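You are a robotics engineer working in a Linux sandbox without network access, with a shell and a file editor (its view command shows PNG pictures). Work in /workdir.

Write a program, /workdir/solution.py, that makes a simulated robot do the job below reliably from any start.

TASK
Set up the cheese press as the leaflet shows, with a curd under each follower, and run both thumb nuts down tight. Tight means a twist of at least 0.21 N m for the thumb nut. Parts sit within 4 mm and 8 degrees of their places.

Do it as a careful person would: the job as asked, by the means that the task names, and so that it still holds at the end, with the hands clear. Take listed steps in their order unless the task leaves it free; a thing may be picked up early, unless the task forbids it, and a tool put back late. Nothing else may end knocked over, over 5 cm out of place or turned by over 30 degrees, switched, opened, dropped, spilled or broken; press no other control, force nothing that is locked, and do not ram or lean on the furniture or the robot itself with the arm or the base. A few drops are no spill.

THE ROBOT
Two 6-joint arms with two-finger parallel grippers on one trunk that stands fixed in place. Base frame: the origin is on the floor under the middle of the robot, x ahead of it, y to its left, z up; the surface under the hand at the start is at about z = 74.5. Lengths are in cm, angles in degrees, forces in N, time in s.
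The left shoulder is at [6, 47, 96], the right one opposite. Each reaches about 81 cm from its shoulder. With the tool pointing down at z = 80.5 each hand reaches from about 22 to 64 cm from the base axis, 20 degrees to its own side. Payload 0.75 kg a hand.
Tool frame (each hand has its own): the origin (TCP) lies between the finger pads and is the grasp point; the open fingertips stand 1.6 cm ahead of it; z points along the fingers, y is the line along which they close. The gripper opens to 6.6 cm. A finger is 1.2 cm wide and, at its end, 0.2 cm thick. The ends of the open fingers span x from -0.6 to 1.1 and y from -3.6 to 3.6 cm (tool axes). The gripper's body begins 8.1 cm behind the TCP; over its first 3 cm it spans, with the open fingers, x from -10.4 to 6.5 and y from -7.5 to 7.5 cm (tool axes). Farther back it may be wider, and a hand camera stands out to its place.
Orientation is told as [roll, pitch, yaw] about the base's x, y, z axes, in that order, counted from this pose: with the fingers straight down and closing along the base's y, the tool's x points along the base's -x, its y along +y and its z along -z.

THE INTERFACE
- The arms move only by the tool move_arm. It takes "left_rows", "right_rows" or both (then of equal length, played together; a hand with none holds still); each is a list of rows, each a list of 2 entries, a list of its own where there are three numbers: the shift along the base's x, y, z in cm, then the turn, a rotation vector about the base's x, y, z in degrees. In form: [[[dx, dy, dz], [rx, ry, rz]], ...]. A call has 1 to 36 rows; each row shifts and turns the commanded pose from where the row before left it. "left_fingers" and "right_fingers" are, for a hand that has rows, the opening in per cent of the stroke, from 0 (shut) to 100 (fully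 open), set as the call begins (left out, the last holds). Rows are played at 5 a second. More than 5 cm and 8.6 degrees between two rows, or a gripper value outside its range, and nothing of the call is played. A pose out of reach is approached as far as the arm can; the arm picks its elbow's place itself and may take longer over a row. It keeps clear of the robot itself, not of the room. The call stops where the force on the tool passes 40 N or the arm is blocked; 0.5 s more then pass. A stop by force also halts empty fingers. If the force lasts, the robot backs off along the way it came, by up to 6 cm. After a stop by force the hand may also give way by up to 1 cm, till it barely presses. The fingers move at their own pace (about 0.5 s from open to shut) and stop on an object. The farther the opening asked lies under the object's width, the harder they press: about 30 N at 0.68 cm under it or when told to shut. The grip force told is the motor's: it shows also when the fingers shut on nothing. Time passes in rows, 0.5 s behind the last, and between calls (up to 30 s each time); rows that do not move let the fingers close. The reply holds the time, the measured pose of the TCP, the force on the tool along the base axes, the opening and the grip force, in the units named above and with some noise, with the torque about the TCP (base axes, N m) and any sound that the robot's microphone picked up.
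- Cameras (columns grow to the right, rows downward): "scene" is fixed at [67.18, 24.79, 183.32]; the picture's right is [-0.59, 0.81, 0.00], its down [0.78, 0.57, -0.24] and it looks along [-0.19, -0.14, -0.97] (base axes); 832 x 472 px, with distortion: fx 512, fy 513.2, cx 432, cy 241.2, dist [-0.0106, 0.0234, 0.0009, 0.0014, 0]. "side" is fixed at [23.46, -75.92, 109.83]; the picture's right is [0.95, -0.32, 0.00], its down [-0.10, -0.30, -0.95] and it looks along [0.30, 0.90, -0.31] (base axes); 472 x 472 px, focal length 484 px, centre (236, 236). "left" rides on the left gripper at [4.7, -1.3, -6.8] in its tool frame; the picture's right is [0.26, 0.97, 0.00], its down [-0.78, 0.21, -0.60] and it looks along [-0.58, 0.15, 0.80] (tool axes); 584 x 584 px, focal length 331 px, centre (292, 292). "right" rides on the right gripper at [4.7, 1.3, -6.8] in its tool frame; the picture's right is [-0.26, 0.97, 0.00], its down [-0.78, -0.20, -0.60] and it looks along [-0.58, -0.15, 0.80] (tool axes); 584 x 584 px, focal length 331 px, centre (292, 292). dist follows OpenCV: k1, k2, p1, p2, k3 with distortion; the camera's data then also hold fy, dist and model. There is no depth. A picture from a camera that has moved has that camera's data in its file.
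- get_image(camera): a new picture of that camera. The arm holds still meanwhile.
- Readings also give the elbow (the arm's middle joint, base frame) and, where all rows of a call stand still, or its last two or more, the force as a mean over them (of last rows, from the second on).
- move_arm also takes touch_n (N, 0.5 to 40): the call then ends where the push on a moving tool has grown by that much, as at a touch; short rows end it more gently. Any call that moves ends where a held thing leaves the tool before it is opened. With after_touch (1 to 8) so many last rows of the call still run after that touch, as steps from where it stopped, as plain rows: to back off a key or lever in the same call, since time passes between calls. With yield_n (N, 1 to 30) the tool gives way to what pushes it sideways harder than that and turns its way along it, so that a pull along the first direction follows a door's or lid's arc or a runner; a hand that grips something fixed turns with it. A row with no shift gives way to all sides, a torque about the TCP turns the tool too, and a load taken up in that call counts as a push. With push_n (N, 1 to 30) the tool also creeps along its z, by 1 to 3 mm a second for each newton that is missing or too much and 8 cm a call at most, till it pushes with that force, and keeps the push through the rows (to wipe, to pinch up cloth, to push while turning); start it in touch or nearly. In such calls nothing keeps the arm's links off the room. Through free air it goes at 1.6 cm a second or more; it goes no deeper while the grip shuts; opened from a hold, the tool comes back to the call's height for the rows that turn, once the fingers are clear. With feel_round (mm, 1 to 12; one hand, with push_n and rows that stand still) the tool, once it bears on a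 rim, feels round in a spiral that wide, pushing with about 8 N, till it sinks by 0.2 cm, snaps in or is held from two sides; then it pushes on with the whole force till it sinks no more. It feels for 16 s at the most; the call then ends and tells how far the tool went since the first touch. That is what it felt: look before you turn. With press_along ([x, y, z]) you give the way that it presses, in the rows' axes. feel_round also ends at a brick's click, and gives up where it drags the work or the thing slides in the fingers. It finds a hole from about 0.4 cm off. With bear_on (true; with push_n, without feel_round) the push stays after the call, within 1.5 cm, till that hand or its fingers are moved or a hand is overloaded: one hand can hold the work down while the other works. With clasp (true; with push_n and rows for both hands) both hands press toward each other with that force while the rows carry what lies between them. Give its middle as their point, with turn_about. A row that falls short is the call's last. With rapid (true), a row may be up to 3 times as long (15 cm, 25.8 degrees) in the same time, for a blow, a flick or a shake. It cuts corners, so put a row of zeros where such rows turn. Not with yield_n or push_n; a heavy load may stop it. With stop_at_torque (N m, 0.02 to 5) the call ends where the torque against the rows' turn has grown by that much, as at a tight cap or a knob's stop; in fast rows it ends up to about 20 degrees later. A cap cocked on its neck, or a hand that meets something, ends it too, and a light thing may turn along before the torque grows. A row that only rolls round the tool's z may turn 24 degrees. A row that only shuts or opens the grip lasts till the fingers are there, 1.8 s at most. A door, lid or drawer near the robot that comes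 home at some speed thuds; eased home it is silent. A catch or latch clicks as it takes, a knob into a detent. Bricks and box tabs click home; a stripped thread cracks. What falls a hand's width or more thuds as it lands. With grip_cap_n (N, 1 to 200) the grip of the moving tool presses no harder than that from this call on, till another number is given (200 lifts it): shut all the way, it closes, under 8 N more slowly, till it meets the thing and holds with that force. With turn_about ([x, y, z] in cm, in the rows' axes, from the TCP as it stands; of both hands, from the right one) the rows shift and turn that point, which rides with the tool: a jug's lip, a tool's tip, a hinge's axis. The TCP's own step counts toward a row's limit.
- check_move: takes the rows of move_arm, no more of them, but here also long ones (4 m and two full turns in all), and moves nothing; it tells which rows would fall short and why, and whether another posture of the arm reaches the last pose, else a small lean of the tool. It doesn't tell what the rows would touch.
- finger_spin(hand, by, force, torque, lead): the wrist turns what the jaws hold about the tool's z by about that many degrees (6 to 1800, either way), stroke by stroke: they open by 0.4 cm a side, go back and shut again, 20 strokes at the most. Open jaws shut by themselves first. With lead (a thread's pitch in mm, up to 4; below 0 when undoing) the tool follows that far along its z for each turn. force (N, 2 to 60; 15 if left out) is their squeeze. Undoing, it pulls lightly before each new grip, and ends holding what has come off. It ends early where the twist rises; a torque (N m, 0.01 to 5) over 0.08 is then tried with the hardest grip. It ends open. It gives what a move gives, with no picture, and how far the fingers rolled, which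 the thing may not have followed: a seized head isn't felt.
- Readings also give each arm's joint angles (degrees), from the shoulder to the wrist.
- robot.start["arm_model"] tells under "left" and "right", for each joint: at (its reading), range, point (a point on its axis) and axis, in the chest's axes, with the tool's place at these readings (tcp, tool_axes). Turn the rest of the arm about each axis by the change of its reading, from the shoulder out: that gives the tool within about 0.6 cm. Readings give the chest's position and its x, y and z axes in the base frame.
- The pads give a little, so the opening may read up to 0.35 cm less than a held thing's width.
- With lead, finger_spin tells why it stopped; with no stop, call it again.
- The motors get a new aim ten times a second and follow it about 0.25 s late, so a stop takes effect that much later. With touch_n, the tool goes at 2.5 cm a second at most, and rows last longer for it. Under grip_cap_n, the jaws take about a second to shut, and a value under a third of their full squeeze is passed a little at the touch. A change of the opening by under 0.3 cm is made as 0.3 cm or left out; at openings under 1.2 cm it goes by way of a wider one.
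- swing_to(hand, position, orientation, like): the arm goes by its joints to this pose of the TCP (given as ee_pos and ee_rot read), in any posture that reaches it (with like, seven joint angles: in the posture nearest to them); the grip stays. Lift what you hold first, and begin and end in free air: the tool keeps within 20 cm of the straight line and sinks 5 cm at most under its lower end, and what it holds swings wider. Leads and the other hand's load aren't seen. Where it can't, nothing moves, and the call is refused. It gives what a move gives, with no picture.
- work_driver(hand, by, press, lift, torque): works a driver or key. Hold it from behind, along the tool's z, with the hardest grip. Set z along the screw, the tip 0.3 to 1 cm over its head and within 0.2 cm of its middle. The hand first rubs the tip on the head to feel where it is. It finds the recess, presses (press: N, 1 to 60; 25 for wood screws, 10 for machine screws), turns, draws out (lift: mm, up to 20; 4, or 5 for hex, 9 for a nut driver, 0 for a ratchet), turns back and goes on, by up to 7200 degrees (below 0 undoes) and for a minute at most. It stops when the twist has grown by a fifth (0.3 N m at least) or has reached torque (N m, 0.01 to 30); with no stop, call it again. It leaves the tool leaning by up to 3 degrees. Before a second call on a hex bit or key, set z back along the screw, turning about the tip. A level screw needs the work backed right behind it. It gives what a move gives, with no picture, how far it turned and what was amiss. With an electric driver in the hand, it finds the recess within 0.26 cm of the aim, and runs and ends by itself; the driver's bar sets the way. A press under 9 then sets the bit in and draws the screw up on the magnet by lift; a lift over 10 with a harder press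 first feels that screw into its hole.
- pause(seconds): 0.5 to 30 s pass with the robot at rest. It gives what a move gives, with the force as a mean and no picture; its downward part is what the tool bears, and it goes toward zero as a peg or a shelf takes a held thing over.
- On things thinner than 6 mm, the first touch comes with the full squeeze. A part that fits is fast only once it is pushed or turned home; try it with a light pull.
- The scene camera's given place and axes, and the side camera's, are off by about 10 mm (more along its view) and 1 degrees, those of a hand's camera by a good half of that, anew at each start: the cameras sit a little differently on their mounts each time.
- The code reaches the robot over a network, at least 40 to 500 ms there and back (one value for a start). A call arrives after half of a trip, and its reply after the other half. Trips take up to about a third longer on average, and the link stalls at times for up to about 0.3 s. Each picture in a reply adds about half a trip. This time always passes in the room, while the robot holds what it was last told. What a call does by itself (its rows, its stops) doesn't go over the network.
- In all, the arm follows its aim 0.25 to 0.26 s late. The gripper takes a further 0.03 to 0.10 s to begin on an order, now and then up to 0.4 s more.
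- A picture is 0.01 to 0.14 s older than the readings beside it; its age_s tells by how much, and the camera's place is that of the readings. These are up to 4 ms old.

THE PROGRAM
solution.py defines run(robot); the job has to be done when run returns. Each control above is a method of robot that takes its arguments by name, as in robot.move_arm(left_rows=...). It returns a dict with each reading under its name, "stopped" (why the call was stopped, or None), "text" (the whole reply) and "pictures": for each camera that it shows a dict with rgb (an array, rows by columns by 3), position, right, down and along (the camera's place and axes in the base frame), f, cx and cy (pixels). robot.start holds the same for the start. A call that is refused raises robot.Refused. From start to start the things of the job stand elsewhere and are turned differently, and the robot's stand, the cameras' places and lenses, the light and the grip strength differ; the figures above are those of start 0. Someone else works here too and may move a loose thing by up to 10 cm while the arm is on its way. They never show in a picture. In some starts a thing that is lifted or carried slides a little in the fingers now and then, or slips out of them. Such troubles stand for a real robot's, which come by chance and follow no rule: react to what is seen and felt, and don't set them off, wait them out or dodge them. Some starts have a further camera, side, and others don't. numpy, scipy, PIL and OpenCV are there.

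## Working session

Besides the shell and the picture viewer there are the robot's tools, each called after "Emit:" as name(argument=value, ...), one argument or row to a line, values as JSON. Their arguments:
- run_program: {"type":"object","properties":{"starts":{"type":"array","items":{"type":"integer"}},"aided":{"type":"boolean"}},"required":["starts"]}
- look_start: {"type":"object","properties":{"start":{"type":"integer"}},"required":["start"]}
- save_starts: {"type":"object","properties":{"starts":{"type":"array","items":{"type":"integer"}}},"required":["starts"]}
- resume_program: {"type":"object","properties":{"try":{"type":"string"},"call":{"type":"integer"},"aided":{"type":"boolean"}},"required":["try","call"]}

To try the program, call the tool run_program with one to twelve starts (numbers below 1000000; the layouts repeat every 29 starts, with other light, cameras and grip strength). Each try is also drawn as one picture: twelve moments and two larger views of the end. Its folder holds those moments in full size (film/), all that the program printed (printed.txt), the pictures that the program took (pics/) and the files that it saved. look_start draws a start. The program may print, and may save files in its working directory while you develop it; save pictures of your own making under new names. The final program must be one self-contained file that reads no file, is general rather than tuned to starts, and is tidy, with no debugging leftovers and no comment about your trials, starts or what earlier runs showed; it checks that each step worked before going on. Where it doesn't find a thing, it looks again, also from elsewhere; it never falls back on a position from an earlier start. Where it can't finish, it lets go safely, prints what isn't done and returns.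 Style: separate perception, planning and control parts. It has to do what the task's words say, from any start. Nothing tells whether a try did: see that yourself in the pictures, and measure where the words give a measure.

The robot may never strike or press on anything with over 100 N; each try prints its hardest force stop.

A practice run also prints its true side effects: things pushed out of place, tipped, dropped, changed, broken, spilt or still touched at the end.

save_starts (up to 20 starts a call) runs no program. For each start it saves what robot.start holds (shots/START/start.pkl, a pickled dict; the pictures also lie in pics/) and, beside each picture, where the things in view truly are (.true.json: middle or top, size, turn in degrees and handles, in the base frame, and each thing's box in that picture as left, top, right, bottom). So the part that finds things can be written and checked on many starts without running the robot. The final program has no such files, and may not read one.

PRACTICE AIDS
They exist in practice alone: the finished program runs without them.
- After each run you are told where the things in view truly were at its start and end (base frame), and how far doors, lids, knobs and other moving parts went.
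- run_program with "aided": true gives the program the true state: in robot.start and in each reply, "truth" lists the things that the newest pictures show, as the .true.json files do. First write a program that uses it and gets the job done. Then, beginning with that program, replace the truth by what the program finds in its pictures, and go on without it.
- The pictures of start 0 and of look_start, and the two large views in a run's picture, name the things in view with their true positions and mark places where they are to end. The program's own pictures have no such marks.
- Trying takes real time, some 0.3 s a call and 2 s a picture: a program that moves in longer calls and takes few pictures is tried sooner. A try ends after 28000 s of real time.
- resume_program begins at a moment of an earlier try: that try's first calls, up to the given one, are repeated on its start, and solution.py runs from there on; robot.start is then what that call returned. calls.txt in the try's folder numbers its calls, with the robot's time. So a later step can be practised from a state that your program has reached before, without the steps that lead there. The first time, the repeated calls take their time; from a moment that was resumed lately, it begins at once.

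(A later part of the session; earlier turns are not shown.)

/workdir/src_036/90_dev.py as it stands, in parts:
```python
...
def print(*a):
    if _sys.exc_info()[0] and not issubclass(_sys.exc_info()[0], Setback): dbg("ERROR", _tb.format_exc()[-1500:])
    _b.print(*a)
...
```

Emit:
run_program(
  starts=[64,65,68,69,71,72,77,84,85,87,89,104],
)

```text
start 64: the program ran to its end; ended at 1643 s after 686 calls; force stops 0; side effects: none; picture: runs/036_start64/film.png
truly, at the start (base frame, cm): cheese press base middle [51.0, -4.7, 83.3], turned -15.0 degrees; whey pan middle [61.3, 24.5, 76.3], turned -88.0 degrees; cheese mold middle [47.4, 32.0, 78.5], turned 67.0 degrees; cheese curd middle [50.1, -47.1, 77.5], turned -159.0 degrees; follower middle [44.7, -32.5, 77.7], turned 90.0 degrees; cheese mold middle [50.4, 22.6, 78.5], turned -88.0 degrees; cheese curd middle [53.9, -34.2, 77.5], turned -110.0 degrees; follower middle [37.1, -28.1, 77.3], turned -4.0 degrees; press bar middle [63.1, -31.4, 77.1], turned 93.0 degrees; press spring middle [63.1, 35.4, 77.0], turned 57.0 degrees; press spring middle [43.3, 17.7, 77.0], turned -89.0 degrees; thumb nut middle [57.4, -41.8, 76.3], turned 21.0 degrees; thumb nut middle [37.5, -38.7, 75.3], turned -119.0 degrees; first cheese press parts board middle [53.8, 24.3, 75.6], turned -88.0 degrees; second cheese press parts board middle [53.5, -34.0, 75.4], turned -90.0 degrees
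truly, at the end (base frame, cm): cheese press base middle [32.0, 1.2, 83.3], turned -83.0 degrees; whey pan middle [31.9, 1.1, 77.8], turned 97.0 degrees; cheese mold middle [32.3, -2.5, 80.4], turned -33.0 degrees; cheese curd middle [31.4, 4.6, 79.8], turned -10.0 degrees; follower middle [32.3, -2.6, 84.0], turned 103.0 degrees; cheese mold middle [31.5, 4.7, 80.4], turned 102.0 degrees; cheese curd middle [32.4, -2.5, 79.8], turned -81.0 degrees; follower middle [31.5, 4.8, 84.0], turned -87.0 degrees; press bar middle [31.9, 1.1, 87.1], turned 97.0 degrees; press spring middle [33.1, -8.4, 89.4], turned 9.0 degrees; press spring middle [30.8, 10.8, 89.4], turned -92.0 degrees; thumb nut middle [30.8, 10.8, 91.7], turned -157.0 degrees; thumb nut middle [33.1, -8.4, 91.7], turned -23.0 degrees; second cheese press parts board middle [53.5, -34.0, 75.4], turned -90.0 degrees; first cheese press parts board middle [53.8, 24.3, 75.6], turned -88.0 degrees
Setback: a move was stopped in row 12 (left hand): the held thing left the tool; the commanded pose is now the measured one
The press is set up; the nuts bore 0.32 and 0.36 N m.

start 65: the program ran to its end; ended at 1260 s after 601 calls; force stops 0; side effects: none; picture: runs/036_start65/film.png
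truly, at the start (base frame, cm): cheese press base middle [53.1, -5.0, 83.3], turned 38.0 degrees; whey pan middle [66.5, 18.8, 76.3], turned -83.0 degrees; cheese mold middle [57.9, 39.4, 78.1], turned -2.0 degrees; cheese curd middle [60.2, -24.1, 77.5], turned 12.0 degrees; follower middle [39.6, -23.4, 76.7], turned 99.0 degrees; cheese mold middle [54.2, 26.2, 78.5], turned -103.0 degrees; cheese curd middle [61.8, -33.9, 77.5], turned -145.0 degrees; follower middle [46.6, -33.8, 77.7], turned 133.0 degrees; press bar middle [68.8, -34.0, 77.1], turned -90.0 degrees; press spring middle [64.4, 34.8, 77.0], turned 109.0 degrees; press spring middle [50.3, 14.5, 77.0], turned 173.0 degrees; thumb nut middle [54.9, -48.4, 75.8], turned 109.0 degrees; thumb nut middle [51.5, -43.0, 76.3], turned -90.0 degrees; second cheese press parts board middle [58.5, -34.0, 75.4], turned -90.0 degrees
truly, at the end (base frame, cm): cheese press base middle [30.5, -0.9, 83.3], turned 75.0 degrees; whey pan middle [30.6, -0.9, 77.8], turned -104.0 degrees; cheese mold middle [31.4, 2.7, 80.4], turned -61.0 degrees; cheese curd middle [31.3, 2.5, 79.8], turned 58.0 degrees; follower middle [29.5, -4.5, 84.0], turned 91.0 degrees; cheese mold middle [29.6, -4.5, 80.4], turned -123.0 degrees; cheese curd middle [29.6, -4.3, 79.8], turned 76.0 degrees; follower middle [31.4, 2.7, 84.0], turned -55.0 degrees; press bar middle [30.6, -0.8, 87.1], turned -105.0 degrees; press spring middle [33.0, 8.4, 89.4], turned -85.0 degrees; press spring middle [28.1, -10.2, 89.4], turned 38.0 degrees; thumb nut middle [33.0, 8.5, 91.7], turned 3.0 degrees; thumb nut middle [28.1, -10.3, 91.7], turned -45.0 degrees; second cheese press parts board middle [58.5, -34.0, 75.4], turned -90.0 degrees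; first cheese press parts board middle [56.9, 24.2, 75.6], turned -89.0 degrees
The press is set up; the nuts bore 0.34 and 0.32 N m.

start 68: the program ran to its end; ended at 1217 s after 608 calls; force stops 0; side effects: none; picture: runs/036_start68/film.png
truly, at the start (base frame, cm): cheese press base middle [52.8, 13.9, 83.3], turned -154.0 degrees; whey pan middle [65.9, 46.0, 76.3], turned 40.0 degrees; cheese mold middle [48.0, 58.9, 78.2], turned -113.0 degrees; cheese curd middle [56.2, -6.0, 77.5], turned -90.0 degrees; follower middle [34.6, -11.7, 76.7], turned 135.0 degrees; cheese mold middle [49.9, 42.3, 78.5], turned -91.0 degrees; cheese curd middle [54.7, -16.3, 77.5], turned -128.0 degrees; follower middle [46.2, -15.0, 77.7], turned -90.0 degrees; press bar middle [68.9, -20.6, 76.6], turned -128.0 degrees; press spring middle [47.9, 34.8, 77.0], turned -93.0 degrees; press spring middle [41.3, 31.3, 77.0], turned -53.0 degrees; thumb nut middle [56.2, -27.4, 76.3], turned 165.0 degrees; thumb nut middle [40.6, -21.3, 76.3], turned -171.0 degrees; second cheese press parts board middle [54.2, -14.5, 75.4], turned -90.0 degrees; first cheese press parts board middle [53.4, 43.8, 75.6], turned -91.0 degrees
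truly, at the end (base frame, cm): cheese press base middle [30.5, 5.1, 83.3], turned -89.0 degrees; whey pan middle [30.5, 5.1, 77.8], turned 91.0 degrees; cheese mold middle [30.5, 8.7, 80.4], turned -155.0 degrees; cheese curd middle [30.6, 8.6, 79.8], turned -80.0 degrees; follower middle [30.5, 8.6, 84.0], turned 116.0 degrees; cheese mold middle [30.5, 1.3, 80.4], turned -96.0 degrees; cheese curd middle [30.4, 1.3, 79.8], turned 111.0 degrees; follower middle [30.5, 1.2, 84.0], turned -96.0 degrees; press bar middle [30.5, 5.2, 87.1], turned -89.0 degrees; press spring middle [30.7, -4.6, 89.4], turned 112.0 degrees; press spring middle [30.4, 14.8, 89.4], turned -97.0 degrees; thumb nut middle [30.4, 14.8, 91.7], turned -27.0 degrees; thumb nut middle [30.7, -4.6, 91.7], turned -29.0 degrees; first cheese press parts board middle [53.4, 43.8, 75.6], turned -91.0 degrees
The press is set up; the nuts bore 0.36 and 0.35 N m.

start 69: the program ran to its end; ended at 1132 s after 562 calls; force stops 0; side effects: none; picture: runs/036_start69/film.png
truly, at the start (base frame, cm): cheese press base middle [44.5, 4.4, 83.3], turned 125.0 degrees; whey pan middle [60.2, 31.1, 76.3], turned -179.0 degrees; cheese mold middle [59.2, 47.2, 78.5], turned -116.0 degrees; cheese curd middle [50.1, -14.6, 77.5], turned -52.0 degrees; follower middle [38.3, -14.3, 77.5], turned -134.0 degrees; cheese mold middle [49.1, 46.4, 78.5], turned -142.0 degrees; cheese curd middle [53.0, -23.4, 77.5], turned -163.0 degrees; follower middle [36.5, -25.5, 76.7], turned 3.0 degrees; press bar middle [61.8, -21.3, 77.1], turned -92.0 degrees; press spring middle [47.6, 28.8, 77.0], turned 21.0 degrees; press spring middle [37.3, 20.7, 76.0], turned -177.0 degrees;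 thumb nut middle [55.6, -35.6, 76.3], turned -44.0 degrees; thumb nut middle [46.9, -36.3, 76.3], turned 98.0 degrees; second cheese press parts board middle [53.5, -24.0, 75.4], turned -90.0 degrees; first cheese press parts board middle [53.5, 34.0, 75.6], turned -90.0 degrees
truly, at the end (base frame, cm): cheese press base middle [28.7, 1.7, 83.3], turned 77.0 degrees; whey pan middle [28.7, 1.8, 77.8], turned 77.0 degrees; cheese mold middle [27.8, -1.8, 80.4], turned 96.0 degrees; cheese curd middle [27.8, -1.7, 79.8], turned -62.0 degrees; follower middle [29.6, 5.5, 84.0], turned 91.0 degrees; cheese mold middle [29.6, 5.4, 80.4], turned -150.0 degrees; cheese curd middle [29.5, 5.3, 79.8], turned 104.0 degrees; follower middle [27.7, -1.8, 84.0], turned -8.0 degrees; press bar middle [28.8, 1.8, 87.1], turned -103.0 degrees; press spring middle [26.4, -7.7, 89.4], turned 58.0 degrees; press spring middle [30.9, 11.2, 89.4], turned -6.0 degrees; thumb nut middle [31.0, 11.2, 91.7], turned -42.0 degrees; thumb nut middle [26.5, -7.7, 91.7], turned 136.0 degrees; first cheese press parts board middle [53.5, 34.0, 75.6], turned -90.0 degrees; second cheese press parts board middle [53.5, -24.0, 75.4], turned -90.0 degrees
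The press is set up; the nuts bore 0.33 and 0.34 N m.

start 71: the program ran to its end; ended at 1506 s after 621 calls; force stops 0; side effects: none; picture: runs/036_start71/film.png
truly, at the start (base frame, cm): cheese press base middle [44.8, 6.9, 83.3], turned 33.0 degrees; whey pan middle [67.9, 39.5, 76.2], turned -80.0 degrees; cheese mold middle [64.3, 24.0, 78.5], turned 7.0 degrees; cheese curd middle [64.1, -9.6, 77.3], turned -142.0 degrees; follower middle [47.5, -14.7, 77.7], turned -7.0 degrees; cheese mold middle [55.2, 41.4, 78.5], turned 123.0 degrees; cheese curd middle [54.2, -25.6, 77.5], turned 116.0 degrees; follower middle [37.3, -25.1, 77.3], turned -24.0 degrees; press bar middle [68.8, -27.8, 76.6], turned 57.0 degrees; press spring middle [56.8, 28.6, 77.0], turned 128.0 degrees; press spring middle [41.4, 26.2, 77.0], turned 105.0 degrees; thumb nut middle [52.3, -32.4, 76.3], turned -111.0 degrees; thumb nut middle [45.5, -36.2, 76.3], turned -10.0 degrees; first cheese press parts board middle [53.4, 34.6, 75.6], turned -90.0 degrees; second cheese press parts board middle [53.5, -24.0, 75.4], turned -90.0 degrees; cheese press leaflet middle [80.0, 7.1, 87.8], turned -89.0 degrees
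truly, at the end (base frame, cm): cheese press base middle [29.0, -0.7, 83.3], turned 89.0 degrees; whey pan middle [29.0, -0.6, 77.8], turned -91.0 degrees; cheese mold middle [29.0, 3.0, 80.4], turned 43.0 degrees; cheese curd middle [28.8, 2.9, 79.8], turned -52.0 degrees; follower middle [28.9, -4.3, 84.0], turned -4.0 degrees; cheese mold middle [28.9, -4.3, 80.4], turned 131.0 degrees; cheese curd middle [28.9, -4.1, 79.8], turned 134.0 degrees; follower middle [29.1, 3.0, 84.0], turned -53.0 degrees; press bar middle [29.1, -0.7, 87.1], turned -91.0 degrees; press spring middle [28.9, -10.4, 89.4], turned 129.0 degrees; press spring middle [29.1, 9.0, 89.4], turned 81.0 degrees; thumb nut middle [29.1, 9.0, 91.7], turned -122.0 degrees; thumb nut middle [28.9, -10.4, 91.7], turned 14.0 degrees; first cheese press parts board middle [53.4, 34.6, 75.6], turned -90.0 degrees; second cheese press parts board middle [53.5, -24.0, 75.4], turned -90.0 degrees
The press is set up; the nuts bore 0.35 and 0.40 N m.

start 72: the program ran to its end; ended at 1523 s after 747 calls; force stops 0; side effects: none; picture: runs/036_start72/film.png
truly, at the start (base frame, cm): cheese press base middle [44.1, 14.9, 83.3], turned -18.0 degrees; whey pan middle [61.3, 40.2, 76.3], turned 72.0 degrees; cheese mold middle [60.6, 57.3, 78.5], turned 159.0 degrees; cheese curd middle [55.9, -4.8, 77.5], turned -89.0 degrees; follower middle [47.8, -6.1, 77.7], turned 14.0 degrees; cheese mold middle [47.5, 46.3, 78.5], turned 94.0 degrees; cheese curd middle [56.0, -13.8, 77.5], turned -89.0 degrees; follower middle [37.8, -9.0, 77.3], turned 13.0 degrees; press bar middle [64.3, -13.2, 77.1], turned -89.0 degrees; press spring middle [52.3, 53.7, 77.0], turned -64.0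 degrees; press spring middle [44.9, 27.9, 75.4], turned -2.0 degrees; thumb nut middle [52.4, -26.1, 76.3], turned -39.0 degrees; thumb nut middle [44.3, -27.8, 75.8], turned -168.0 degrees; second cheese press parts board middle [54.0, -13.4, 75.4], turned -89.0 degrees
truly, at the end (base frame, cm): cheese press base middle [28.7, 1.8, 83.3], turned 79.0 degrees; whey pan middle [28.7, 1.8, 77.8], turned 79.0 degrees; cheese mold middle [28.0, -1.8, 80.4], turned 15.0 degrees; cheese curd middle [27.8, -1.8, 79.8], turned -176.0 degrees; follower middle [27.9, -1.9, 84.0], turned -19.0 degrees; cheese mold middle [29.3, 5.4, 80.4], turned -105.0 degrees; cheese curd middle [29.5, 5.2, 79.8], turned -171.0 degrees; follower middle [29.4, 5.4, 84.0], turned -149.0 degrees; press bar middle [28.8, 1.8, 87.1], turned 79.0 degrees; press spring middle [30.6, 11.2, 89.4], turned -78.0 degrees; press spring middle [26.8, -7.7, 89.4], turned -19.0 degrees; thumb nut middle [26.9, -7.8, 91.7], turned 50.0 degrees; thumb nut middle [30.6, 11.3, 91.7], turned 2.0 degrees; first cheese press parts board middle [53.5, 44.0, 75.6], turned -90.0 degrees
Setback: a move was stopped in row 2 (left hand): the held thing left the tool; the commanded pose is now the measured one
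Setback: the curd is not where it was
The press is set up; the nuts bore 0.36 and 0.32 N m.

start 77: the program ran to its end; ended at 1373 s after 622 calls; force stops 0; side effects: none; picture: runs/036_start77/film.png
truly, at the start (base frame, cm): cheese press base middle [44.7, -0.4, 83.3], turned 6.0 degrees; whey pan middle [64.3, 35.6, 76.3], turned 156.0 degrees; cheese mold middle [57.8, 49.9, 78.0], turned -147.0 degrees; cheese curd middle [55.0, -15.4, 77.5], turned -89.0 degrees; follower middle [41.3, -13.8, 77.7], turned -77.0 degrees; cheese mold middle [47.6, 37.2, 78.5], turned -38.0 degrees; cheese curd middle [55.2, -24.4, 77.5], turned -89.0 degrees; follower middle [42.2, -22.4, 77.7], turned -38.0 degrees; press bar middle [63.5, -23.7, 77.1], turned -89.0 degrees; press spring middle [54.8, 22.8, 77.0], turned 88.0 degrees; press spring middle [44.5, 27.6, 77.0], turned -87.0 degrees; thumb nut middle [54.4, -30.7, 76.3], turned 113.0 degrees; thumb nut middle [38.6, -34.0, 75.8], turned -125.0 degrees; second cheese press parts board middle [53.2, -24.0, 75.4], turned -89.0 degrees; first cheese press parts board middle [53.2, 33.8, 75.6], turned -88.0 degrees
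truly, at the end (base frame, cm): cheese press base middle [30.9, -1.6, 83.3], turned 73.0 degrees; whey pan middle [30.8, -1.6, 77.8], turned 74.0 degrees; cheese mold middle [31.8, 1.9, 80.4], turned 152.0 degrees; cheese curd middle [31.8, 2.0, 79.8], turned -28.0 degrees; follower middle [29.8, -5.2, 84.0], turned -84.0 degrees; cheese mold middle [29.7, -5.2, 80.4], turned -60.0 degrees; cheese curd middle [29.6, -5.3, 79.8], turned -89.0 degrees; follower middle [31.7, 1.8, 84.0], turned 24.0 degrees; press bar middle [30.8, -1.5, 87.1], turned -106.0 degrees; press spring middle [28.1, -10.9, 89.4], turned -82.0 degrees; press spring middle [33.6, 7.6, 89.4], turned -135.0 degrees; thumb nut middle [28.1, -10.9, 91.7], turned -91.0 degrees; thumb nut middle [33.6, 7.7, 91.7], turned 135.0 degrees; first cheese press parts board middle [53.2, 33.8, 75.6], turned -88.0 degrees; second cheese press parts board middle [53.2, -24.0, 75.4], turned -89.0 degrees
Setback: the follower is not where it was
The press is set up; the nuts bore 0.35 and 0.34 N m.

start 84: the program ran to its end; ended at 1988 s after 818 calls; force stops 0; side effects: none; picture: runs/036_start84/film.png
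truly, at the start (base frame, cm): cheese press base middle [48.0, 7.5, 83.3], turned -50.0 degrees; whey pan middle [66.1, 42.3, 76.3], turned -40.0 degrees; cheese mold middle [47.5, 44.8, 78.5], turned -85.0 degrees; cheese curd middle [51.6, -14.5, 77.5], turned 175.0 degrees; follower middle [36.2, -16.6, 76.7], turned -7.0 degrees; cheese mold middle [50.3, 35.4, 78.5], turned -90.0 degrees; cheese curd middle [55.5, -24.5, 77.5], turned -90.0 degrees; follower middle [44.1, -17.9, 77.7], turned -173.0 degrees; press bar middle [68.3, -32.4, 76.0], turned -90.0 degrees; press spring middle [49.4, 24.6, 77.0], turned -27.0 degrees; press spring middle [45.3, 23.9, 77.0], turned 40.0 degrees; thumb nut middle [53.3, -30.9, 76.3], turned 84.0 degrees; thumb nut middle [48.4, -36.6, 76.3], turned -162.0 degrees; second cheese press parts board middle [53.5, -24.0, 75.4], turned -90.0 degrees
truly, at the end (base frame, cm): cheese press base middle [31.7, 1.9, 83.3], turned -79.0 degrees; whey pan middle [31.7, 2.0, 77.8], turned -79.0 degrees; cheese mold middle [31.0, 5.6, 80.4], turned 91.0 degrees; cheese curd middle [31.2, 5.5, 79.8], turned 112.0 degrees; follower middle [32.4, -1.6, 84.0], turned -39.0 degrees; cheese mold middle [32.3, -1.7, 80.4], turned -137.0 degrees; cheese curd middle [32.2, -1.9, 79.8], turned -69.0 degrees; follower middle [31.0, 5.5, 84.0], turned -67.0 degrees; press bar middle [68.8, -32.3, 76.2], turned -91.0 degrees; press spring middle [49.4, 24.6, 77.0], turned -27.0 degrees; press spring middle [45.3, 23.9, 77.0], turned 40.0 degrees; thumb nut middle [53.3, -30.9, 76.3], turned 84.0 degrees; thumb nut middle [48.4, -36.6, 76.3], turned -162.0 degrees; first cheese press parts board middle [53.8, 36.9, 75.6], turned -90.0 degrees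; second cheese press parts board middle [53.5, -24.0, 75.4], turned -90.0 degrees
Setback: the fingers have missed the bar
Setback: the bar is not where it was
Setback: no arm can bring a bar to its place
Setback: no arm can bring a bar to its place
Setback: no arm can bring a bar to its place
Setback: no arm can bring a bar to its place
Setback: no arm can bring a bar to its place
Setback: no arm can bring a bar to its place
Setback: no arm can bring a bar to its place
Setback: no arm can bring a bar to its place
Setback: no arm can bring a bar to its place
Setback: no arm can bring a bar to its place
Not done: a bar is not in its place; a spring is not in its place; a spring is not in its place; a thumb nut is not in its place; a thumb nut is not in its place; the thumb nuts are not both known to be tight

start 85: the program ran to its end; ended at 1370 s after 643 calls; force stops 0; side effects: none; picture: runs/036_start85/film.png
truly, at the start (base frame, cm): cheese press base middle [52.3, 9.2, 83.3], turned 0.0 degrees; whey pan middle [61.0, 39.3, 76.3], turned -88.0 degrees; cheese mold middle [50.5, 52.3, 78.5], turned -98.0 degrees; cheese curd middle [55.5, -10.5, 77.5], turned -90.0 degrees; follower middle [34.9, -13.1, 76.7], turned -148.0 degrees; cheese mold middle [48.1, 39.1, 78.5], turned 101.0 degrees; cheese curd middle [53.6, -22.4, 77.5], turned 26.0 degrees; follower middle [46.2, -13.4, 77.7], turned -174.0 degrees; press bar middle [63.8, -19.0, 77.1], turned -90.0 degrees; press spring middle [52.2, 22.6, 75.4], turned -175.0 degrees; press spring middle [43.2, 23.0, 75.4], turned 3.0 degrees; thumb nut middle [56.9, -29.7, 76.3], turned 88.0 degrees; thumb nut middle [47.7, -30.1, 76.3], turned 50.0 degrees; second cheese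 press parts board middle [53.5, -19.0, 75.4], turned -90.0 degrees
truly, at the end (base frame, cm): cheese press base middle [29.3, 3.8, 83.3], turned 95.0 degrees; whey pan middle [29.2, 3.7, 77.8], turned 95.0 degrees; cheese mold middle [29.5, 0.0, 80.4], turned 107.0 degrees; cheese curd middle [29.0, 7.4, 79.8], turned -62.0 degrees; follower middle [28.9, 7.3, 84.0], turned 178.0 degrees; cheese mold middle [28.9, 7.3, 80.4], turned -83.0 degrees; cheese curd middle [29.4, -0.2, 79.8], turned -93.0 degrees; follower middle [29.4, -0.1, 84.0], turned 173.0 degrees; press bar middle [29.3, 3.8, 87.1], turned -85.0 degrees; press spring middle [28.4, 13.4, 89.4], turned -153.0 degrees; press spring middle [30.1, -5.9, 89.4], turned -108.0 degrees; thumb nut middle [28.4, 13.4, 91.7], turned -112.0 degrees; thumb nut middle [30.1, -5.9, 91.7], turned 110.0 degrees; first cheese press parts board middle [53.5, 39.1, 75.6], turned -88.0 degrees; second cheese press parts board middle [53.5, -19.0, 75.4], turned -90.0 degrees
Setback: the curd is not where it was
The press is set up; the nuts bore 0.33 and 0.33 N m.

start 87: the program ran to its end; ended at 1483 s after 668 calls; force stops 0; side effects: none; picture: runs/036_start87/film.png
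truly, at the start (base frame, cm): cheese press base middle [44.9, 11.2, 83.3], turned 101.0 degrees; whey pan middle [66.7, 45.7, 76.3], turned 103.0 degrees; cheese mold middle [47.8, 52.1, 78.5], turned -107.0 degrees; cheese curd middle [54.2, -10.2, 77.5], turned -85.0 degrees; follower middle [36.8, -17.6, 77.3], turned 173.0 degrees; cheese mold middle [60.1, 28.6, 78.5], turned -52.0 degrees; cheese curd middle [55.0, -19.2, 77.5], turned -85.0 degrees; follower middle [41.3, -8.2, 77.7], turned -61.0 degrees; press bar middle [63.2, -17.9, 77.1], turned -85.0 degrees; press spring middle [48.5, 31.5, 77.0], turned 86.0 degrees; press spring middle [42.7, 27.6, 77.0], turned -178.0 degrees; thumb nut middle [57.5, -26.4, 76.3], turned 131.0 degrees; thumb nut middle [41.6, -28.9, 76.3], turned 155.0 degrees
truly, at the end (base frame, cm): cheese press base middle [27.7, 0.9, 83.3], turned 95.0 degrees; whey pan middle [27.6, 1.0, 77.8], turned -85.0 degrees; cheese mold middle [27.9, -2.8, 80.4], turned -152.0 degrees; cheese curd middle [27.2, 4.4, 79.8], turned -60.0 degrees; follower middle [27.3, 4.7, 84.0], turned 142.0 degrees; cheese mold middle [27.2, 4.6, 80.4], turned 153.0 degrees; cheese curd middle [27.9, -2.6, 79.8], turned -65.0 degrees; follower middle [28.0, -2.7, 84.0], turned 155.0 degrees; press bar middle [27.7, 1.0, 87.1], turned -85.0 degrees; press spring middle [28.5, -8.7, 89.4], turned -47.0 degrees; press spring middle [26.8, 10.5, 89.4], turned 167.0 degrees; thumb nut middle [26.9, 10.6, 91.7], turned 22.0 degrees; thumb nut middle [28.4, -8.7, 91.7], turned -114.0 degrees; first cheese press parts board middle [53.5, 39.0, 75.6], turned -90.0 degrees; second cheese press parts board middle [53.0, -18.8, 75.4], turned -85.0 degrees
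Setback: the thumb nut is not where it was
The press is set up; the nuts bore 0.32 and 0.40 N m.

start 89: the program ran to its end; ended at 1485 s after 702 calls; force stops 0; side effects: none; picture: runs/036_start89/film.png
truly, at the start (base frame, cm): cheese press base middle [52.4, 2.4, 83.3], turned -172.0 degrees; whey pan middle [60.0, 40.4, 76.3], turned -95.0 degrees; cheese mold middle [49.4, 49.5, 78.1], turned -158.0 degrees; cheese curd middle [62.5, -12.5, 77.5], turned 129.0 degrees; follower middle [43.5, -12.0, 77.7], turned 63.0 degrees; cheese mold middle [50.0, 32.5, 78.5], turned -90.0 degrees; cheese curd middle [55.5, -24.5, 77.5], turned -90.0 degrees; follower middle [47.0, -24.0, 77.7], turned 154.0 degrees; press bar middle [66.0, -32.8, 76.8], turned 99.0 degrees; press spring middle [54.9, 24.8, 77.0], turned 129.0 degrees; press spring middle [35.0, 23.0, 76.0], turned 135.0 degrees; thumb nut middle [51.0, -38.3, 75.8], turned -179.0 degrees; thumb nut middle [44.5, -38.6, 75.5], turned 23.0 degrees; second cheese press parts board middle [53.5, -24.0, 75.4], turned -90.0 degrees; first cheese press parts board middle [53.5, 34.0, 75.6], turned -90.0 degrees
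truly, at the end (base frame, cm): cheese press base middle [30.6, -2.7, 83.3], turned -109.0 degrees; whey pan middle [30.6, -2.6, 77.8], turned -109.0 degrees; cheese mold middle [31.9, 0.8, 80.4], turned 156.0 degrees; cheese curd middle [31.9, 0.9, 79.8], turned 146.0 degrees; follower middle [29.5, -6.3, 84.0], turned 45.0 degrees; cheese mold middle [29.5, -6.2, 80.4], turned 158.0 degrees; cheese curd middle [29.5, -6.1, 79.8], turned 96.0 degrees; follower middle [32.0, 0.8, 84.0], turned 88.0 degrees; press bar middle [30.6, -2.7, 87.1], turned -108.0 degrees; press spring middle [27.5, -11.9, 89.4], turned 153.0 degrees; press spring middle [33.7, 6.5, 89.4], turned 110.0 degrees; thumb nut middle [33.7, 6.5, 91.7], turned -3.0 degrees; thumb nut middle [27.5, -11.9, 91.7], turned 39.0 degrees; first cheese press parts board middle [53.5, 34.0, 75.6], turned -90.0 degrees; second cheese press parts board middle [53.7, -24.0, 75.4], turned -90.0 degrees
Setback: the curd is not where it was
The press is set up; the nuts bore 0.34 and 0.32 N m.

start 104: the program ran to its end; ended at 1403 s after 673 calls; force stops 0; side effects: none; picture: runs/036_start104/film.png
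truly, at the start (base frame, cm): cheese press base middle [54.5, 1.0, 83.3], turned 176.0 degrees; whey pan middle [68.8, 36.2, 76.2], turned 27.0 degrees; cheese mold middle [47.6, 46.8, 78.5], turned -31.0 degrees; cheese curd middle [50.6, -18.8, 77.5], turned 30.0 degrees; follower middle [37.1, -12.9, 77.3], turned -136.0 degrees; cheese mold middle [47.9, 29.7, 78.5], turned 175.0 degrees; cheese curd middle [57.3, -38.6, 77.2], turned 168.0 degrees; follower middle [36.4, -23.6, 76.7], turned -105.0 degrees; press bar middle [63.8, -24.0, 77.1], turned -90.0 degrees; press spring middle [52.3, 39.1, 77.0], turned 147.0 degrees; press spring middle [35.9, 23.8, 76.0], turned -100.0 degrees; thumb nut middle [47.2, -25.9, 76.3], turned 74.0 degrees; thumb nut middle [45.7, -36.9, 76.3], turned 143.0 degrees; second cheese press parts board middle [53.5, -24.0, 75.4], turned -90.0 degrees; first cheese press parts board middle [53.5, 34.0, 75.6], turned -90.0 degrees
truly, at the end (base frame, cm): cheese press base middle [33.4, 2.7, 83.3], turned -129.0 degrees; whey pan middle [33.4, 2.7, 77.8], turned 52.0 degrees; cheese mold middle [35.7, 5.5, 80.4], turned 33.0 degrees; cheese curd middle [35.7, 5.4, 79.8], turned -13.0 degrees; follower middle [35.7, 5.7, 84.0], turned 122.0 degrees; cheese mold middle [31.1, -0.3, 80.4], turned -32.0 degrees; cheese curd middle [31.2, -0.3, 79.8], turned 83.0 degrees; follower middle [31.1, -0.3, 84.0], turned 164.0 degrees; press bar middle [33.4, 2.7, 87.1], turned -129.0 degrees; press spring middle [39.5, 10.2, 89.4], turned 76.0 degrees; press spring middle [27.4, -4.9, 89.4], turned -110.0 degrees; thumb nut middle [39.5, 10.2, 91.7], turned -158.0 degrees; thumb nut middle [27.3, -4.9, 91.7], turned -113.0 degrees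; first cheese press parts board middle [53.5, 34.0, 75.6], turned -90.0 degrees; second cheese press parts board middle [53.5, -24.0, 75.4], turned -90.0 degrees
Setback: the thumb nut is not where it was
The press is set up; the nuts bore 0.36 and 0.32 N m.
```

```bash
cd /workdir && ls runs/036_start84 runs/036_start84/film | head -30; ls runs/036_start84/pics | wc -l; sed -n '1,3p' runs/036_start84/calls.txt; grep -n "" runs/036_start84/calls.txt | sed -n '268,310p' | cut -c1-150; grep -E "REACH.*bar|PUT bar" -A6 runs/033_start26/dev.txt | sed -E 's/ +/ /g' | cut -c1-140 | head -24; grep -E "^  bar" runs/033_start26/dev.txt
```

```text
runs/036_start84:
calls.txt
film
film.png
pics
printed.txt
solution.py

runs/036_start84/film:
00_0s.png
01_49s.png
02_136s.png
03_198s.png
04_281s.png
05_442s.png
06_614s.png
07_990s.png
08_1167s.png
09_1390s.png
10_1716s.png
11_1988s.png
798
1 0.9 s swing_to
2 1.8 s swing_to
3 6.9 s move_arm
268:268 604.4 s move_arm
269:269 604.6 s get_image
270:270 607.3 s move_arm
271:271 608.9 s move_arm
272:272 610.4 s move_arm
273:273 612.0 s move_arm
274:274 613.5 s move_arm
275:275 615.1 s move_arm
276:276 616.6 s move_arm
277:277 618.2 s move_arm
278:278 619.7 s move_arm
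279:279 621.3 s move_arm
280:280 622.9 s move_arm
281:281 624.4 s move_arm
282:282 625.9 s move_arm
283:283 628.1 s move_arm
284:284 629.0 s move_arm
285:285 632.0 s move_arm
286:286 633.2 s move_arm
287:287 633.5 s get_image
288:288 651.3 s move_arm
289:289 658.1 s move_arm
290:290 658.4 s get_image
291:291 660.8 s move_arm
292:292 661.0 s get_image
293:293 662.6 s move_arm
294:294 664.7 s move_arm
295:295 666.3 s move_arm
296:296 668.7 s move_arm
297:297 670.2 s move_arm
298:298 671.8 s move_arm
299:299 673.5 s move_arm
300:300 674.6 s move_arm
301:301 677.0 s move_arm
302:302 679.3 s move_arm
303:303 684.1 s move_arm
304:304 685.8 s move_arm
305:305 689.5 s move_arm
306:306 690.0 s get_image
307:307 690.3 s get_image
308:308 694.0 s move_arm
309:309 694.2 s get_image
310:310 694.5 s get_image
[251 539s] REACH right bar lean 41 roll 40 p [ 6.45 -0.54 1.44] cost 20.1 tool tilt 16
 fit#92 bar n1 sup 0.57 k0/2 moved [ 0.06 0.04 -0.03] turned [ 0.2 -0.3 0.3] tilt 26.5 at [ 68.54 -32.37 75.95]
 fit#93 bar n2 sup 0.55 k0/2 moved [ 0.02 -0.01 -0.03] turned [-0. -0.1 -0. ] tilt 26.5 at [ 68.56 -32.38 75.92]
 fit#94 bar n1 sup 0.56 k0/1 moved [ 0.01 -0.01 -0. ] turned [-0. -0. -0.] tilt 26.4 at [ 68.57 -32.39 75.92]
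 settle right: 0 calls, miss 0.15 -> 0.15 off [-0.01 -0. 0.34] rot [-0. -0.1 0. ]
 play [259 563s] right rows 6 free False at [ 68.45 -38.82 77. ] off [0.08 0.01 0.31] F [-14.7, -0.6, 1.7]
 play [260 565s] right rows 1 free False at [ 68.41 -38.79 76.83] off [0.04 0.04 0.09] F [8.2, 1.0, 3.2]
--
[263 568s] PUT bar lean 44 roll 43 p [ 6.42 -0.38 1.31] to [ 50. -46. 74.5] RELAY cost 3.7
 play [266 580s] right rows 5 free False at [ 56.35 -46.44 77.14] off [-0.07 -0.05 -0.2 ] F [5.3, -1.1, -1.4]
 fit#96 bar n1 sup 0.62 k8/14 moved [ 0.01 -0.61 -0.08] turned [ 0.5 0.3 -0.6] tilt 0.6 at [ 49.95 -46.63 75.22]
 PUT off [-0.05 -0.63 -0.08] tilt 0.6
checkpoint 270 time 585.8 cpu 142
[270 586s] REACH right bar lean 10 roll 0 p [0.09 0. 2.03] cost 0.8 tool tilt 10
 fit#97 bar n1 sup 0.41 k3/14 moved [ 0.04 -0.1 0.02] turned [ 0.6 -0.3 -0.1] tilt 1.0 at [ 49.99 -46.74 75.25]
 fit#98 bar n2 sup 0.41 k2/14 moved [ 0.01 0.01 -0. ] turned [ 0.1 -0.1 0. ] tilt 1.1 at [ 50. -46.73 75.25]
 fit#99 bar n1 sup 0.41 k5/13 moved [ 0. 0. -0.01] turned [-0. -0.1 0. ] tilt 1.1 at [ 50.01 -46.73 75.24]
 settle right: 0 calls, miss 0.08 -> 0.08 off [-0.03 0.07 -0.01] rot [-0. 0.1 0.3]
 play [278 605s] right rows 5 free False at [ 50.09 -46.72 76.47] off [0. 0.03 0.04] F [1.2, 1.2, 0.4]
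 width [(3.33, 27.6)]
--
[281 609s] PUT bar lean 10 roll 0 p [ 0.12 -0.05 1.98] to [31.88 1.95 86.28] cost 0.2
 fit#101 bar n1 sup 0.68 k0/2 moved [-0. -0.01 0. ] turned [-0.1 -0.1 -0. ] tilt 0.4 at [36.39 2.65 95.56]
 fit#102 base n1 sup 0.72 k0/2 moved [ 0.07 -0. -0. ] turned [ 0. -0. 0.3] tilt 0.2 at [31.92 1.95 83.3 ]
  bar            [ 68.48 -32.41  75.98] yaw 90 tilt 27 sup 0.40
  bar's rests    [ 53.66 -24.    75.31] yaw -90 tilt 0 sup 0.00
  bar            [32.1   2.06 87.1 ] yaw 99 tilt 0 sup 0.40
  bar's rests    [ 53.66 -24.    75.31] yaw -90 tilt 0 sup 0.00
```

```bash
cd /workdir && ls runs/036_start84/pics | grep png | sed -n '1,3p;108,124p' | tr '\n' ' '; cat mont.py | head -20; python - <<'E'
import glob,cv2,numpy as np
calls=[l.split() for l in open('/workdir/runs/036_start84/calls.txt')]
idx=[int(c[0]) for c in calls if c[3]=='get_image']
files=[f for f in sorted(glob.glob('/workdir/runs/036_start84/pics/*.png'),key=lambda f:int(f.split('/')[-1].split('_')[0])) if not f.split('/')[-1].startswith('000')]
m=dict(zip(idx,files)); print(len(idx),len(files))
print([(i,calls[i-1][1]) for i in idx if 280<i<370])
ims=[cv2.imread(m[i])[::-1,::-1] for i in (290,292)]+[cv2.resize(cv2.imread('/workdir/runs/036_start84/film/11_1988s.png')[0:300,400:760],(700,584),interpolation=cv2.INTER_CUBIC)]
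cv2.imwrite('/workdir/v/a.png',np.hstack(ims))
E
```

```text
000_left.png 000_right.png 000_scene.png 380_right.png 382_left.png 383_right.png 385_left.png 386_right.png 391_right.png 395_left.png 396_right.png 398_left.png 399_right.png 402_left.png 403_right.png 405_left.png 406_right.png 409_left.png 410_right.png 412_left.png import sys,cv2,numpy as np,os
def mont(files,out,cols=3,scale=1.0,rot=False):
    ims=[]
    for f in files:
        im=cv2.imread(f)
        if rot: im=im[::-1,::-1].copy()
        im=cv2.resize(im,None,fx=scale,fy=scale,interpolation=cv2.INTER_CUBIC if scale>1 else cv2.INTER_AREA)
        cv2.putText(im,os.path.basename(f)[:-4],(5,18),0,0.6,(0,0,255),2); ims.append(im)
    h=max(i.shape[0] for i in ims); w=max(i.shape[1] for i in ims)
    cols=min(cols,len(ims)); rows=(len(ims)+cols-1)//cols
    m=np.zeros((rows*h,cols*w,3),np.uint8)
    for k,i in enumerate(ims): m[k//cols*h:k//cols*h+i.shape[0],k%cols*w:k%cols*w+i.shape[1]]=i
    cv2.imwrite(out,m)
if __name__=='__main__':
    a=sys.argv[1:]
    mont(a[4:],a[0],int(a[1]),float(a[2]),a[3]=='r')
395 395
[(287, '633.5'), (290, '658.4'), (292, '661.0'), (306, '690.0'), (307, '690.3'), (309, '694.2'), (310, '694.5'), (312, '701.6'), (313, '701.9'), (315, '709.5'), (316, '709.8'), (318, '713.7'), (319, '714.1'), (321, '721.5'), (322, '721.9'), (324, '726.7'), (325, '727.0'), (327, '731.4'), (328, '731.7'), (330, '738.8'), (331, '739.1'), (333, '746.6'), (334, '747.0'), (336, '750.9'), (337, '751.3'), (339, '758.8'), (340, '759.2'), (342, '764.1'), (343, '764.4'), (347, '803.9'), (351, '814.1'), (352, '814.4'), (354, '818.3'), (355, '818.6'), (358, '828.0'), (359, '828.3'), (361, '836.2'), (362, '836.6'), (364, '841.1'), (365, '841.5'), (367, '849.1'), (368, '849.4')]
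```

View /workdir/v/a.png

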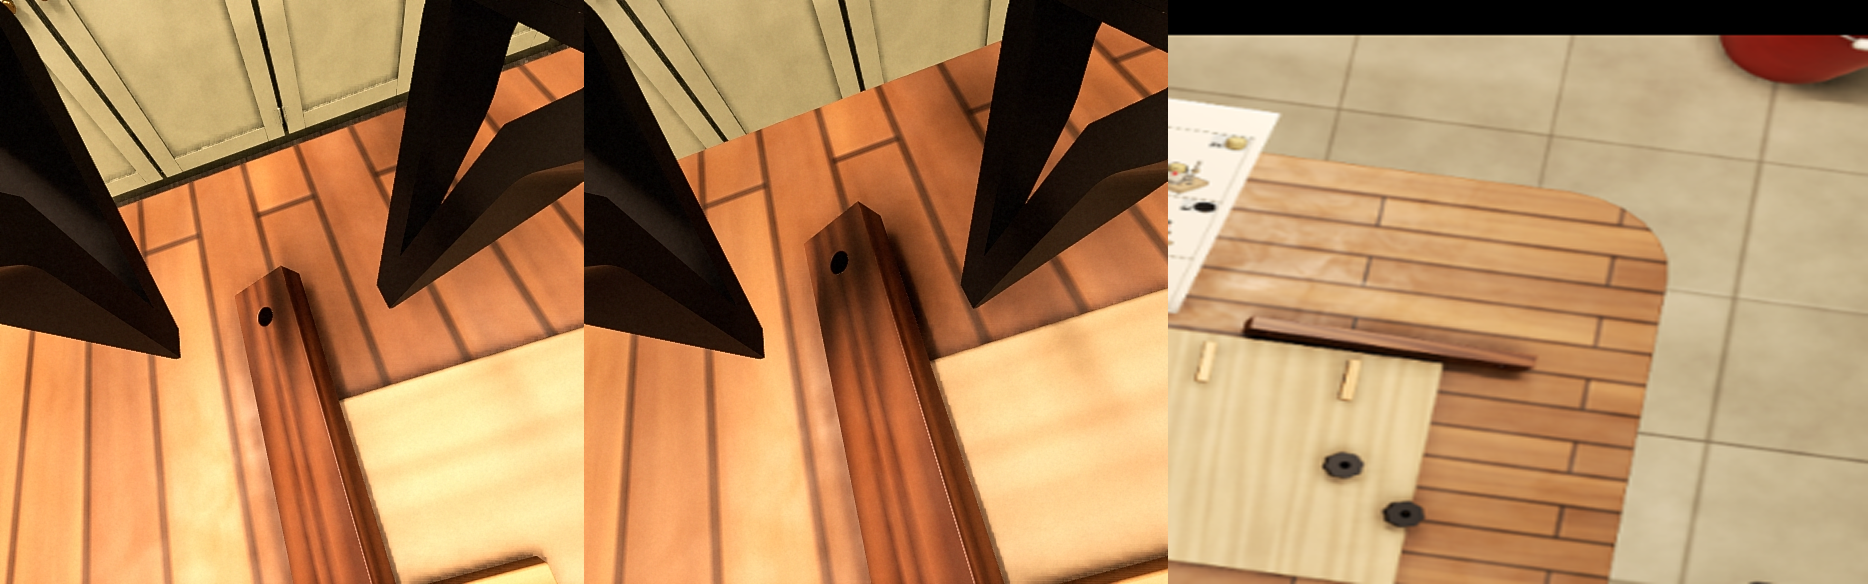

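```bash
cd /workdir && sed -n '150,232p' src/10_shapes.py; sed -n '126,215p' src/30_search.py
```

```text
ENDS = (-1, 1)
DECK, COLLAR_LOW, COLLAR_TOP, ROD_TOP, ROD_X, RING_X = 2.48, 10.4, 11.17, 17.6, 9.7, 3.69
PAN_FLOOR, MOLD_FLOOR = 0.34, 0.46
ROD = [(0, DECK), (0.68, DECK), (0.68, DECK + 0.7), (0.38, DECK + 0.7), (0.38, COLLAR_LOW), (1.0, COLLAR_LOW),
       (1.0, COLLAR_TOP), (0.38, COLLAR_TOP), (0.38, ROD_TOP - 0.1), (0.29, ROD_TOP), (0, ROD_TOP)]
PEG = [(0, DECK), (0.375, DECK), (0.375, DECK + 0.62), (0.15, DECK + 0.92), (0, DECK + 0.92)]
PEG_PLACES = [(a * x, b * y) for x, y in ((8.29, 2.8), (5.5, 4.99)) for a in ENDS for b in ENDS]
RING = [(3.47, PAN_FLOOR), (3.47, 1.2), (3.34, 1.2), (3.16, 1.0), (3.16, PAN_FLOOR)]
TRAY = [(0, 0), (0.4, 0), (0.56, 0.2), (0.56, 1.63), (0.4, 1.63), (0.4, PAN_FLOOR), (0, PAN_FLOOR)]
ROUND, OBLONG = 0, 180


class Kind:
    """What is known of a part before it is seen.

    period is the turn about its axis that leaves it as it was (0: any). tone and its spread are
    the colour that it shows at the height core. leans are the tilts in which it may come to rest;
    a flat one always stands flat on the table.
    """

    def __init__(self, name, count, shape, period, core=0.0, tone=0, spread=99, leans=(0,), reversible=False, flat=False):
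        self.name, self.count, self.shape, self.period, self.reversible = name, count, shape, period, reversible
        self.core, self.tone, self.spread, self.leans, self.flat = Z * core, tone, spread, leans, flat

    def attitudes(self):
        """The ways in which it may be turned at rest, as closely spaced as a search needs them."""
        if self.period >= OBLONG:
            return [rotation(Z * yaw) @ rotation(X * lean) for yaw in np.arange(0, self.period, 45 / min(self.shape.radius, 14))
                    for lean in self.leans]
        return [rotation(Z * yaw) @ rotation(X * lean) for lean in self.leans
                for yaw in range(0, 360 if lean % 180 else 1, 45 if lean > 30 else 60)]

    def resting_poses(self):
        """Poses at x = y = 0: on the table, on a board or half on it."""
        lifts = (0,) if self.shape.radius > 14 else (0, 0.5, 1) if self.shape.radius < 10 else (0, 0.9, 1.8)
        return [Pose([*-(R @ self.shape.middle)[:2], TABLE_Z + lift - (self.shape.skin @ R[2]).min()], R)
                for R in self.attitudes() for lift in lifts]

    def symmetries(self, step=15, flips=True):
        """Poses, in its own frame, in which it looks the same."""
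        turns = [level_pose(0 * Z, yaw) for yaw in range(0, 360, self.period or step)]
        over = Pose(Z * self.shape.height, rotation(X * 180))
        return turns + [over @ turn for turn in turns if flips and self.reversible]

    def nearest(self, pose, like):
        """Of the poses that look like pose, the one that is turned most like another."""
        pose = max((pose @ turn for turn in self.symmetries()), key=lambda same: np.trace(same.R @ like.R.T))
        return pose if self.period else Pose(pose.p, swing(like.axis, pose.axis) @ like.R)

    def squared(self, pose):
        """A pose that looks the same, is right way up if that is free, and has its y level if that is."""
        return self.nearest(pose, level_pose(pose.p, azimuth(pose.axis)).turned(np.cross(Z, pose.axis) * 60))


BASE = Kind("base", 1, Shape([block(23.42, 12.92, 0.47, DECK)] + [Solid(ROD, at=(end * ROD_X, 0)) for end in ENDS]
                             + [Solid(PEG, at=place) for place in PEG_PLACES], 0.6),
            OBLONG, 2.0, (0.15, 0.35, 5.3), (0.08, 0.12, 0.3), flat=True)
BOARD = Kind("board", 2, Shape([block(26.9, 27.9, 0, 1.0)], 1.2), OBLONG, 1.0, (0.18, 0.36, 4.9), (0.2, 0.3, 1.0))
RESTS = Kind("bar's rests", 1, Shape([block(1.0, 5.3, 1.0, 1.7, at=(end * 6, 10.3)) for end in ENDS], 1.2), 360)
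PINS = Kind("springs' pins", 1, Shape([block(0.7, 0.7, 1.0, 2.4, at=(10, y)) for y in (-2, -9)], 1.2), 360)
LEAFLET = Kind("leaflet", 1, Shape([block(42, 29.7, 0, 0.3, at=(0, 11))], 1.5), 360, 0.15, (0.05, 0.1, 5.4), (0.1, 0.12, 0.4), (60,))
PAN = Kind("whey pan", 1, Shape([Solid(TRAY, (7.14, 3.86))] + [Solid(RING, at=(end * RING_X, 0)) for end in ENDS], 0.7),
           OBLONG, 0.3, (0.07, 0.09, 4.95), (0.07, 0.1, 0.4))
MOLD = Kind("mold", 2, Shape([Solid([(0, 0), (2.8, 0), (3.1, 0.32), (3.1, 6), (2.79, 6), (2.8, MOLD_FLOOR), (0, MOLD_FLOOR)])], 0.45),
            ROUND, 3.0, (0.14, 0.21, 4.6), (0.08, 0.11, 0.45), (0, 14, 90))
CURD = Kind("curd", 2, Shape([Solid([(0, 0), (2.34, 0), (2.61, 0.52), (2.64, 2), (2.61, 3.48), (2.34, 4), (0, 4)])], 0.3),
            ROUND, 2.0, (0.04, 0.17, 5.4), (0.07, 0.15, 0.25), (0, 18, 90), reversible=True)
SQUEEZED_CURD = Kind("curd", 2, Squashed(CURD.shape, (1, 0.88, 1)), ROUND, reversible=True)
FOLLOWER = Kind("follower", 2, Shape([Solid([(0, 0), (2.6, 0), (2.75, 0.15), (2.75, 0.88), (2.66, 1.0), (1.3, 1.0), (1.3, 4.33),
                                             (1.15, 4.5), (0, 4.5)])], 0.35),
                ROUND, 0.8, (0.38, 0.62, 4.6), (0.14, 0.2, 0.45), (0, 17, 112))
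BAR = Kind("bar", 1, Shape([block(23.4, 3.38, 0, 1.6)], 0.6, marks=[bore(0.48, (end * ROD_X, 0)) for end in ENDS]),
           OBLONG, 0.8, (0.48, 0.43, 4.4), (0.22, 0.25, 0.4), reversible=True)
SPRING = Kind("spring", 2, Shape([Solid([(0.92, 1.5), (0.92, 2.7), (0.98, 3), (0.44, 3), (0.44, 0), (0.98, 0), (0.92, 0.3), (0.92, 1.5)])], 0.15),
              ROUND, 1.5, (-0.25, -0.41, 4.25), (0.15, 0.17, 0.45), (0, 90), reversible=True)
NUT = Kind("thumb nut", 2, Shape([Solid([(0, 0.56), (1.59, 0.56), (1.59, 1.6), (0, 1.6)], lobes=8, lobe_depth=0.096),
                                  Solid([(0, 0), (0.8, 0), (0.8, 0.9), (0, 0.9)])], 0.2, marks=[bore(0.44)]),
           45, 0.8, (0.13, 0.11, 3.75), (0.1, 0.11, 0.45), (0, 20, 45, 180))
PARTS = (PAN, MOLD, CURD, FOLLOWER, BAR, SPRING, NUT)
KINDS = (BASE, BOARD, LEAFLET, *PARTS)


def best_views(views, thing, count=6):
    """The views that show most of a thing from nearest."""
    points = thing.pose(thing.shape.skin[::len(thing.shape.skin) // 25 + 1])
    worth = [view.shows(points).mean() / norm(view.camera.p - thing.middle) for view in views]
    return [views[i] for i in np.argsort(worth)[::-1][:count] if worth[i] > 0.3 * max(worth)]


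def polish(kind, pose, views, others, doubt=0.6, patience=10, guess=None):
    """Fits a part from a pose and from many round it, since edges that lie close can mislead a fit."""
    def worth(entry):
        return entry[1] - (guess.surprise(entry[0]) if guess else 0)

    best = fit(kind, pose, views, others, doubt, guess)
    x, y, z = extent = np.ptp(kind.shape.skin, axis=0)
    turn, shift = np.minimum(16, 100 / vec(max(y, z), max(x, z), max(x, y))), np.where(extent >= extent.max(), 0.7, 0.35)
    dice, idle = np.random.default_rng(len(views)), 0
    while idle < (patience if best[1] > 0.62 else 2.5 * patience):
        change = dice.normal(0, [*shift, *turn]) * (dice.random(6) < 0.55) * (0.4 if guess else 1.2)
        start = best[0] @ Pose(change[:3]).turned(change[3:], kind.shape.middle)
        trial = fit(kind, start, views, others, 0.15 if guess else 0.5, guess)
        idle = 0 if worth(trial) > worth(best) + 0.02 else idle + 1
        best = max(best, trial, key=worth)
    return best


def straighten(kind, pose, support, views, others):
    """Stands a fitted part level, unless the views clearly tell of a tilt."""
    middle = kind.shape.middle
    if pose.tilt < 15:
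        R = swing(pose.axis, Z) @ pose.R
        guess = Guess(Pose(pose(middle) - R @ middle, R), 0.5, (0.2, 0.2, 8), middle)
        straight = polish(kind, guess.pose, views, others, 0.4, 2, guess)
        if straight[1] > support - 0.05:
            return straight[0], min(straight[1], support)
    return pose, support


def plausible(thing, known):
    """Whether a thing rests on the table or on another without cutting into any."""
    gaps = [thing.pose(thing.shape.skin)[:, 2].min() - TABLE_Z, *map(thing.gap, known)]
    return -0.45 < min(gaps) < (1.2 if thing.kind is BAR else 0.7)


def other_ways(kind, pose):
    """Other poses in which a part may lie at the same place."""
    middle = pose(kind.shape.middle)
    if kind.period < OBLONG:
        return [Pose(middle - R @ kind.shape.middle, R) for R in kind.attitudes()]
    leans = np.minimum(22, 140 / np.ptp(kind.shape.skin, axis=0)[[1, 0, 2]])
    poses = [level_pose(pose.p, pose.yaw) @ Pose().turned(leans * (a, b, 0), kind.shape.middle)
             for a in (-1, 0, 1) for b in (-1, 0, 1)]
    poses = [way.shifted(Z * (TABLE_Z + lift - way(kind.shape.skin)[:, 2].min())) for way in poses for lift in (0, 0.9)]
    return poses + [pose.turned(Z * turn).shifted(aside * pose.R[:, 1]) for aside in (-1.3, 0, 1.3) for turn in (-6, 0, 6)]


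def identify(kind, pose, views, known):
    """The thing of this kind that fits the views best near a pose, however it is turned there."""
    thing, loose = Thing(kind, pose), kind in PARTS
    views = best_views(views, thing)
    fits = [fit(kind, pose, views, known, 0.7)]
    if loose and fits[0][1] < SURE:
        fits += [fit(kind, way, views, known, 0.7) for way in other_ways(kind, pose)]
    pose, support = max(fits, key=lambda entry: entry[1])
    thing.pose, thing.support = polish(kind, pose, views, known, patience=8 if loose and support > 0.2 else 2)
    if loose and thing.support > SEEN:
        pose, thing.support = straighten(kind, kind.squared(thing.pose), thing.support, views, known)
        thing.pose = kind.squared(pose)
    return thing if thing.support > SEEN and len(views) > 1 and plausible(thing, known) else None


def search(kind, count, views, relief, known):
    """Up to count things of a kind that the views show apart from the known ones."""
    found = []
    for pose in itertools.islice(relief.proposals(kind, known), count + 7):
        sure = [thing for thing in found if thing.support > SURE]
        if len(sure) >= count:
            break
        if all(thing.distance(pose(kind.shape.middle)) > 1 for thing in sure):
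            found += filter(None, [identify(kind, pose, views, known)])
        found.sort(key=lambda thing: -thing.support)
        found = [a for k, a in enumerate(found) if all(norm(a.middle - b.middle) > a.shape.radius for b in found[:k])]
    return found[:count]


def fittings(boards, bar):
    """What is fixed on the boards: the rests on the one by the bar, pins on the other."""
    boards = sorted(boards, key=lambda board: norm(board.middle - bar.middle))
    return [Thing(kind, BOARD.nearest(board.pose, level_pose(0 * Z, -90))) for kind, board in zip((RESTS, PINS), boards)]
```

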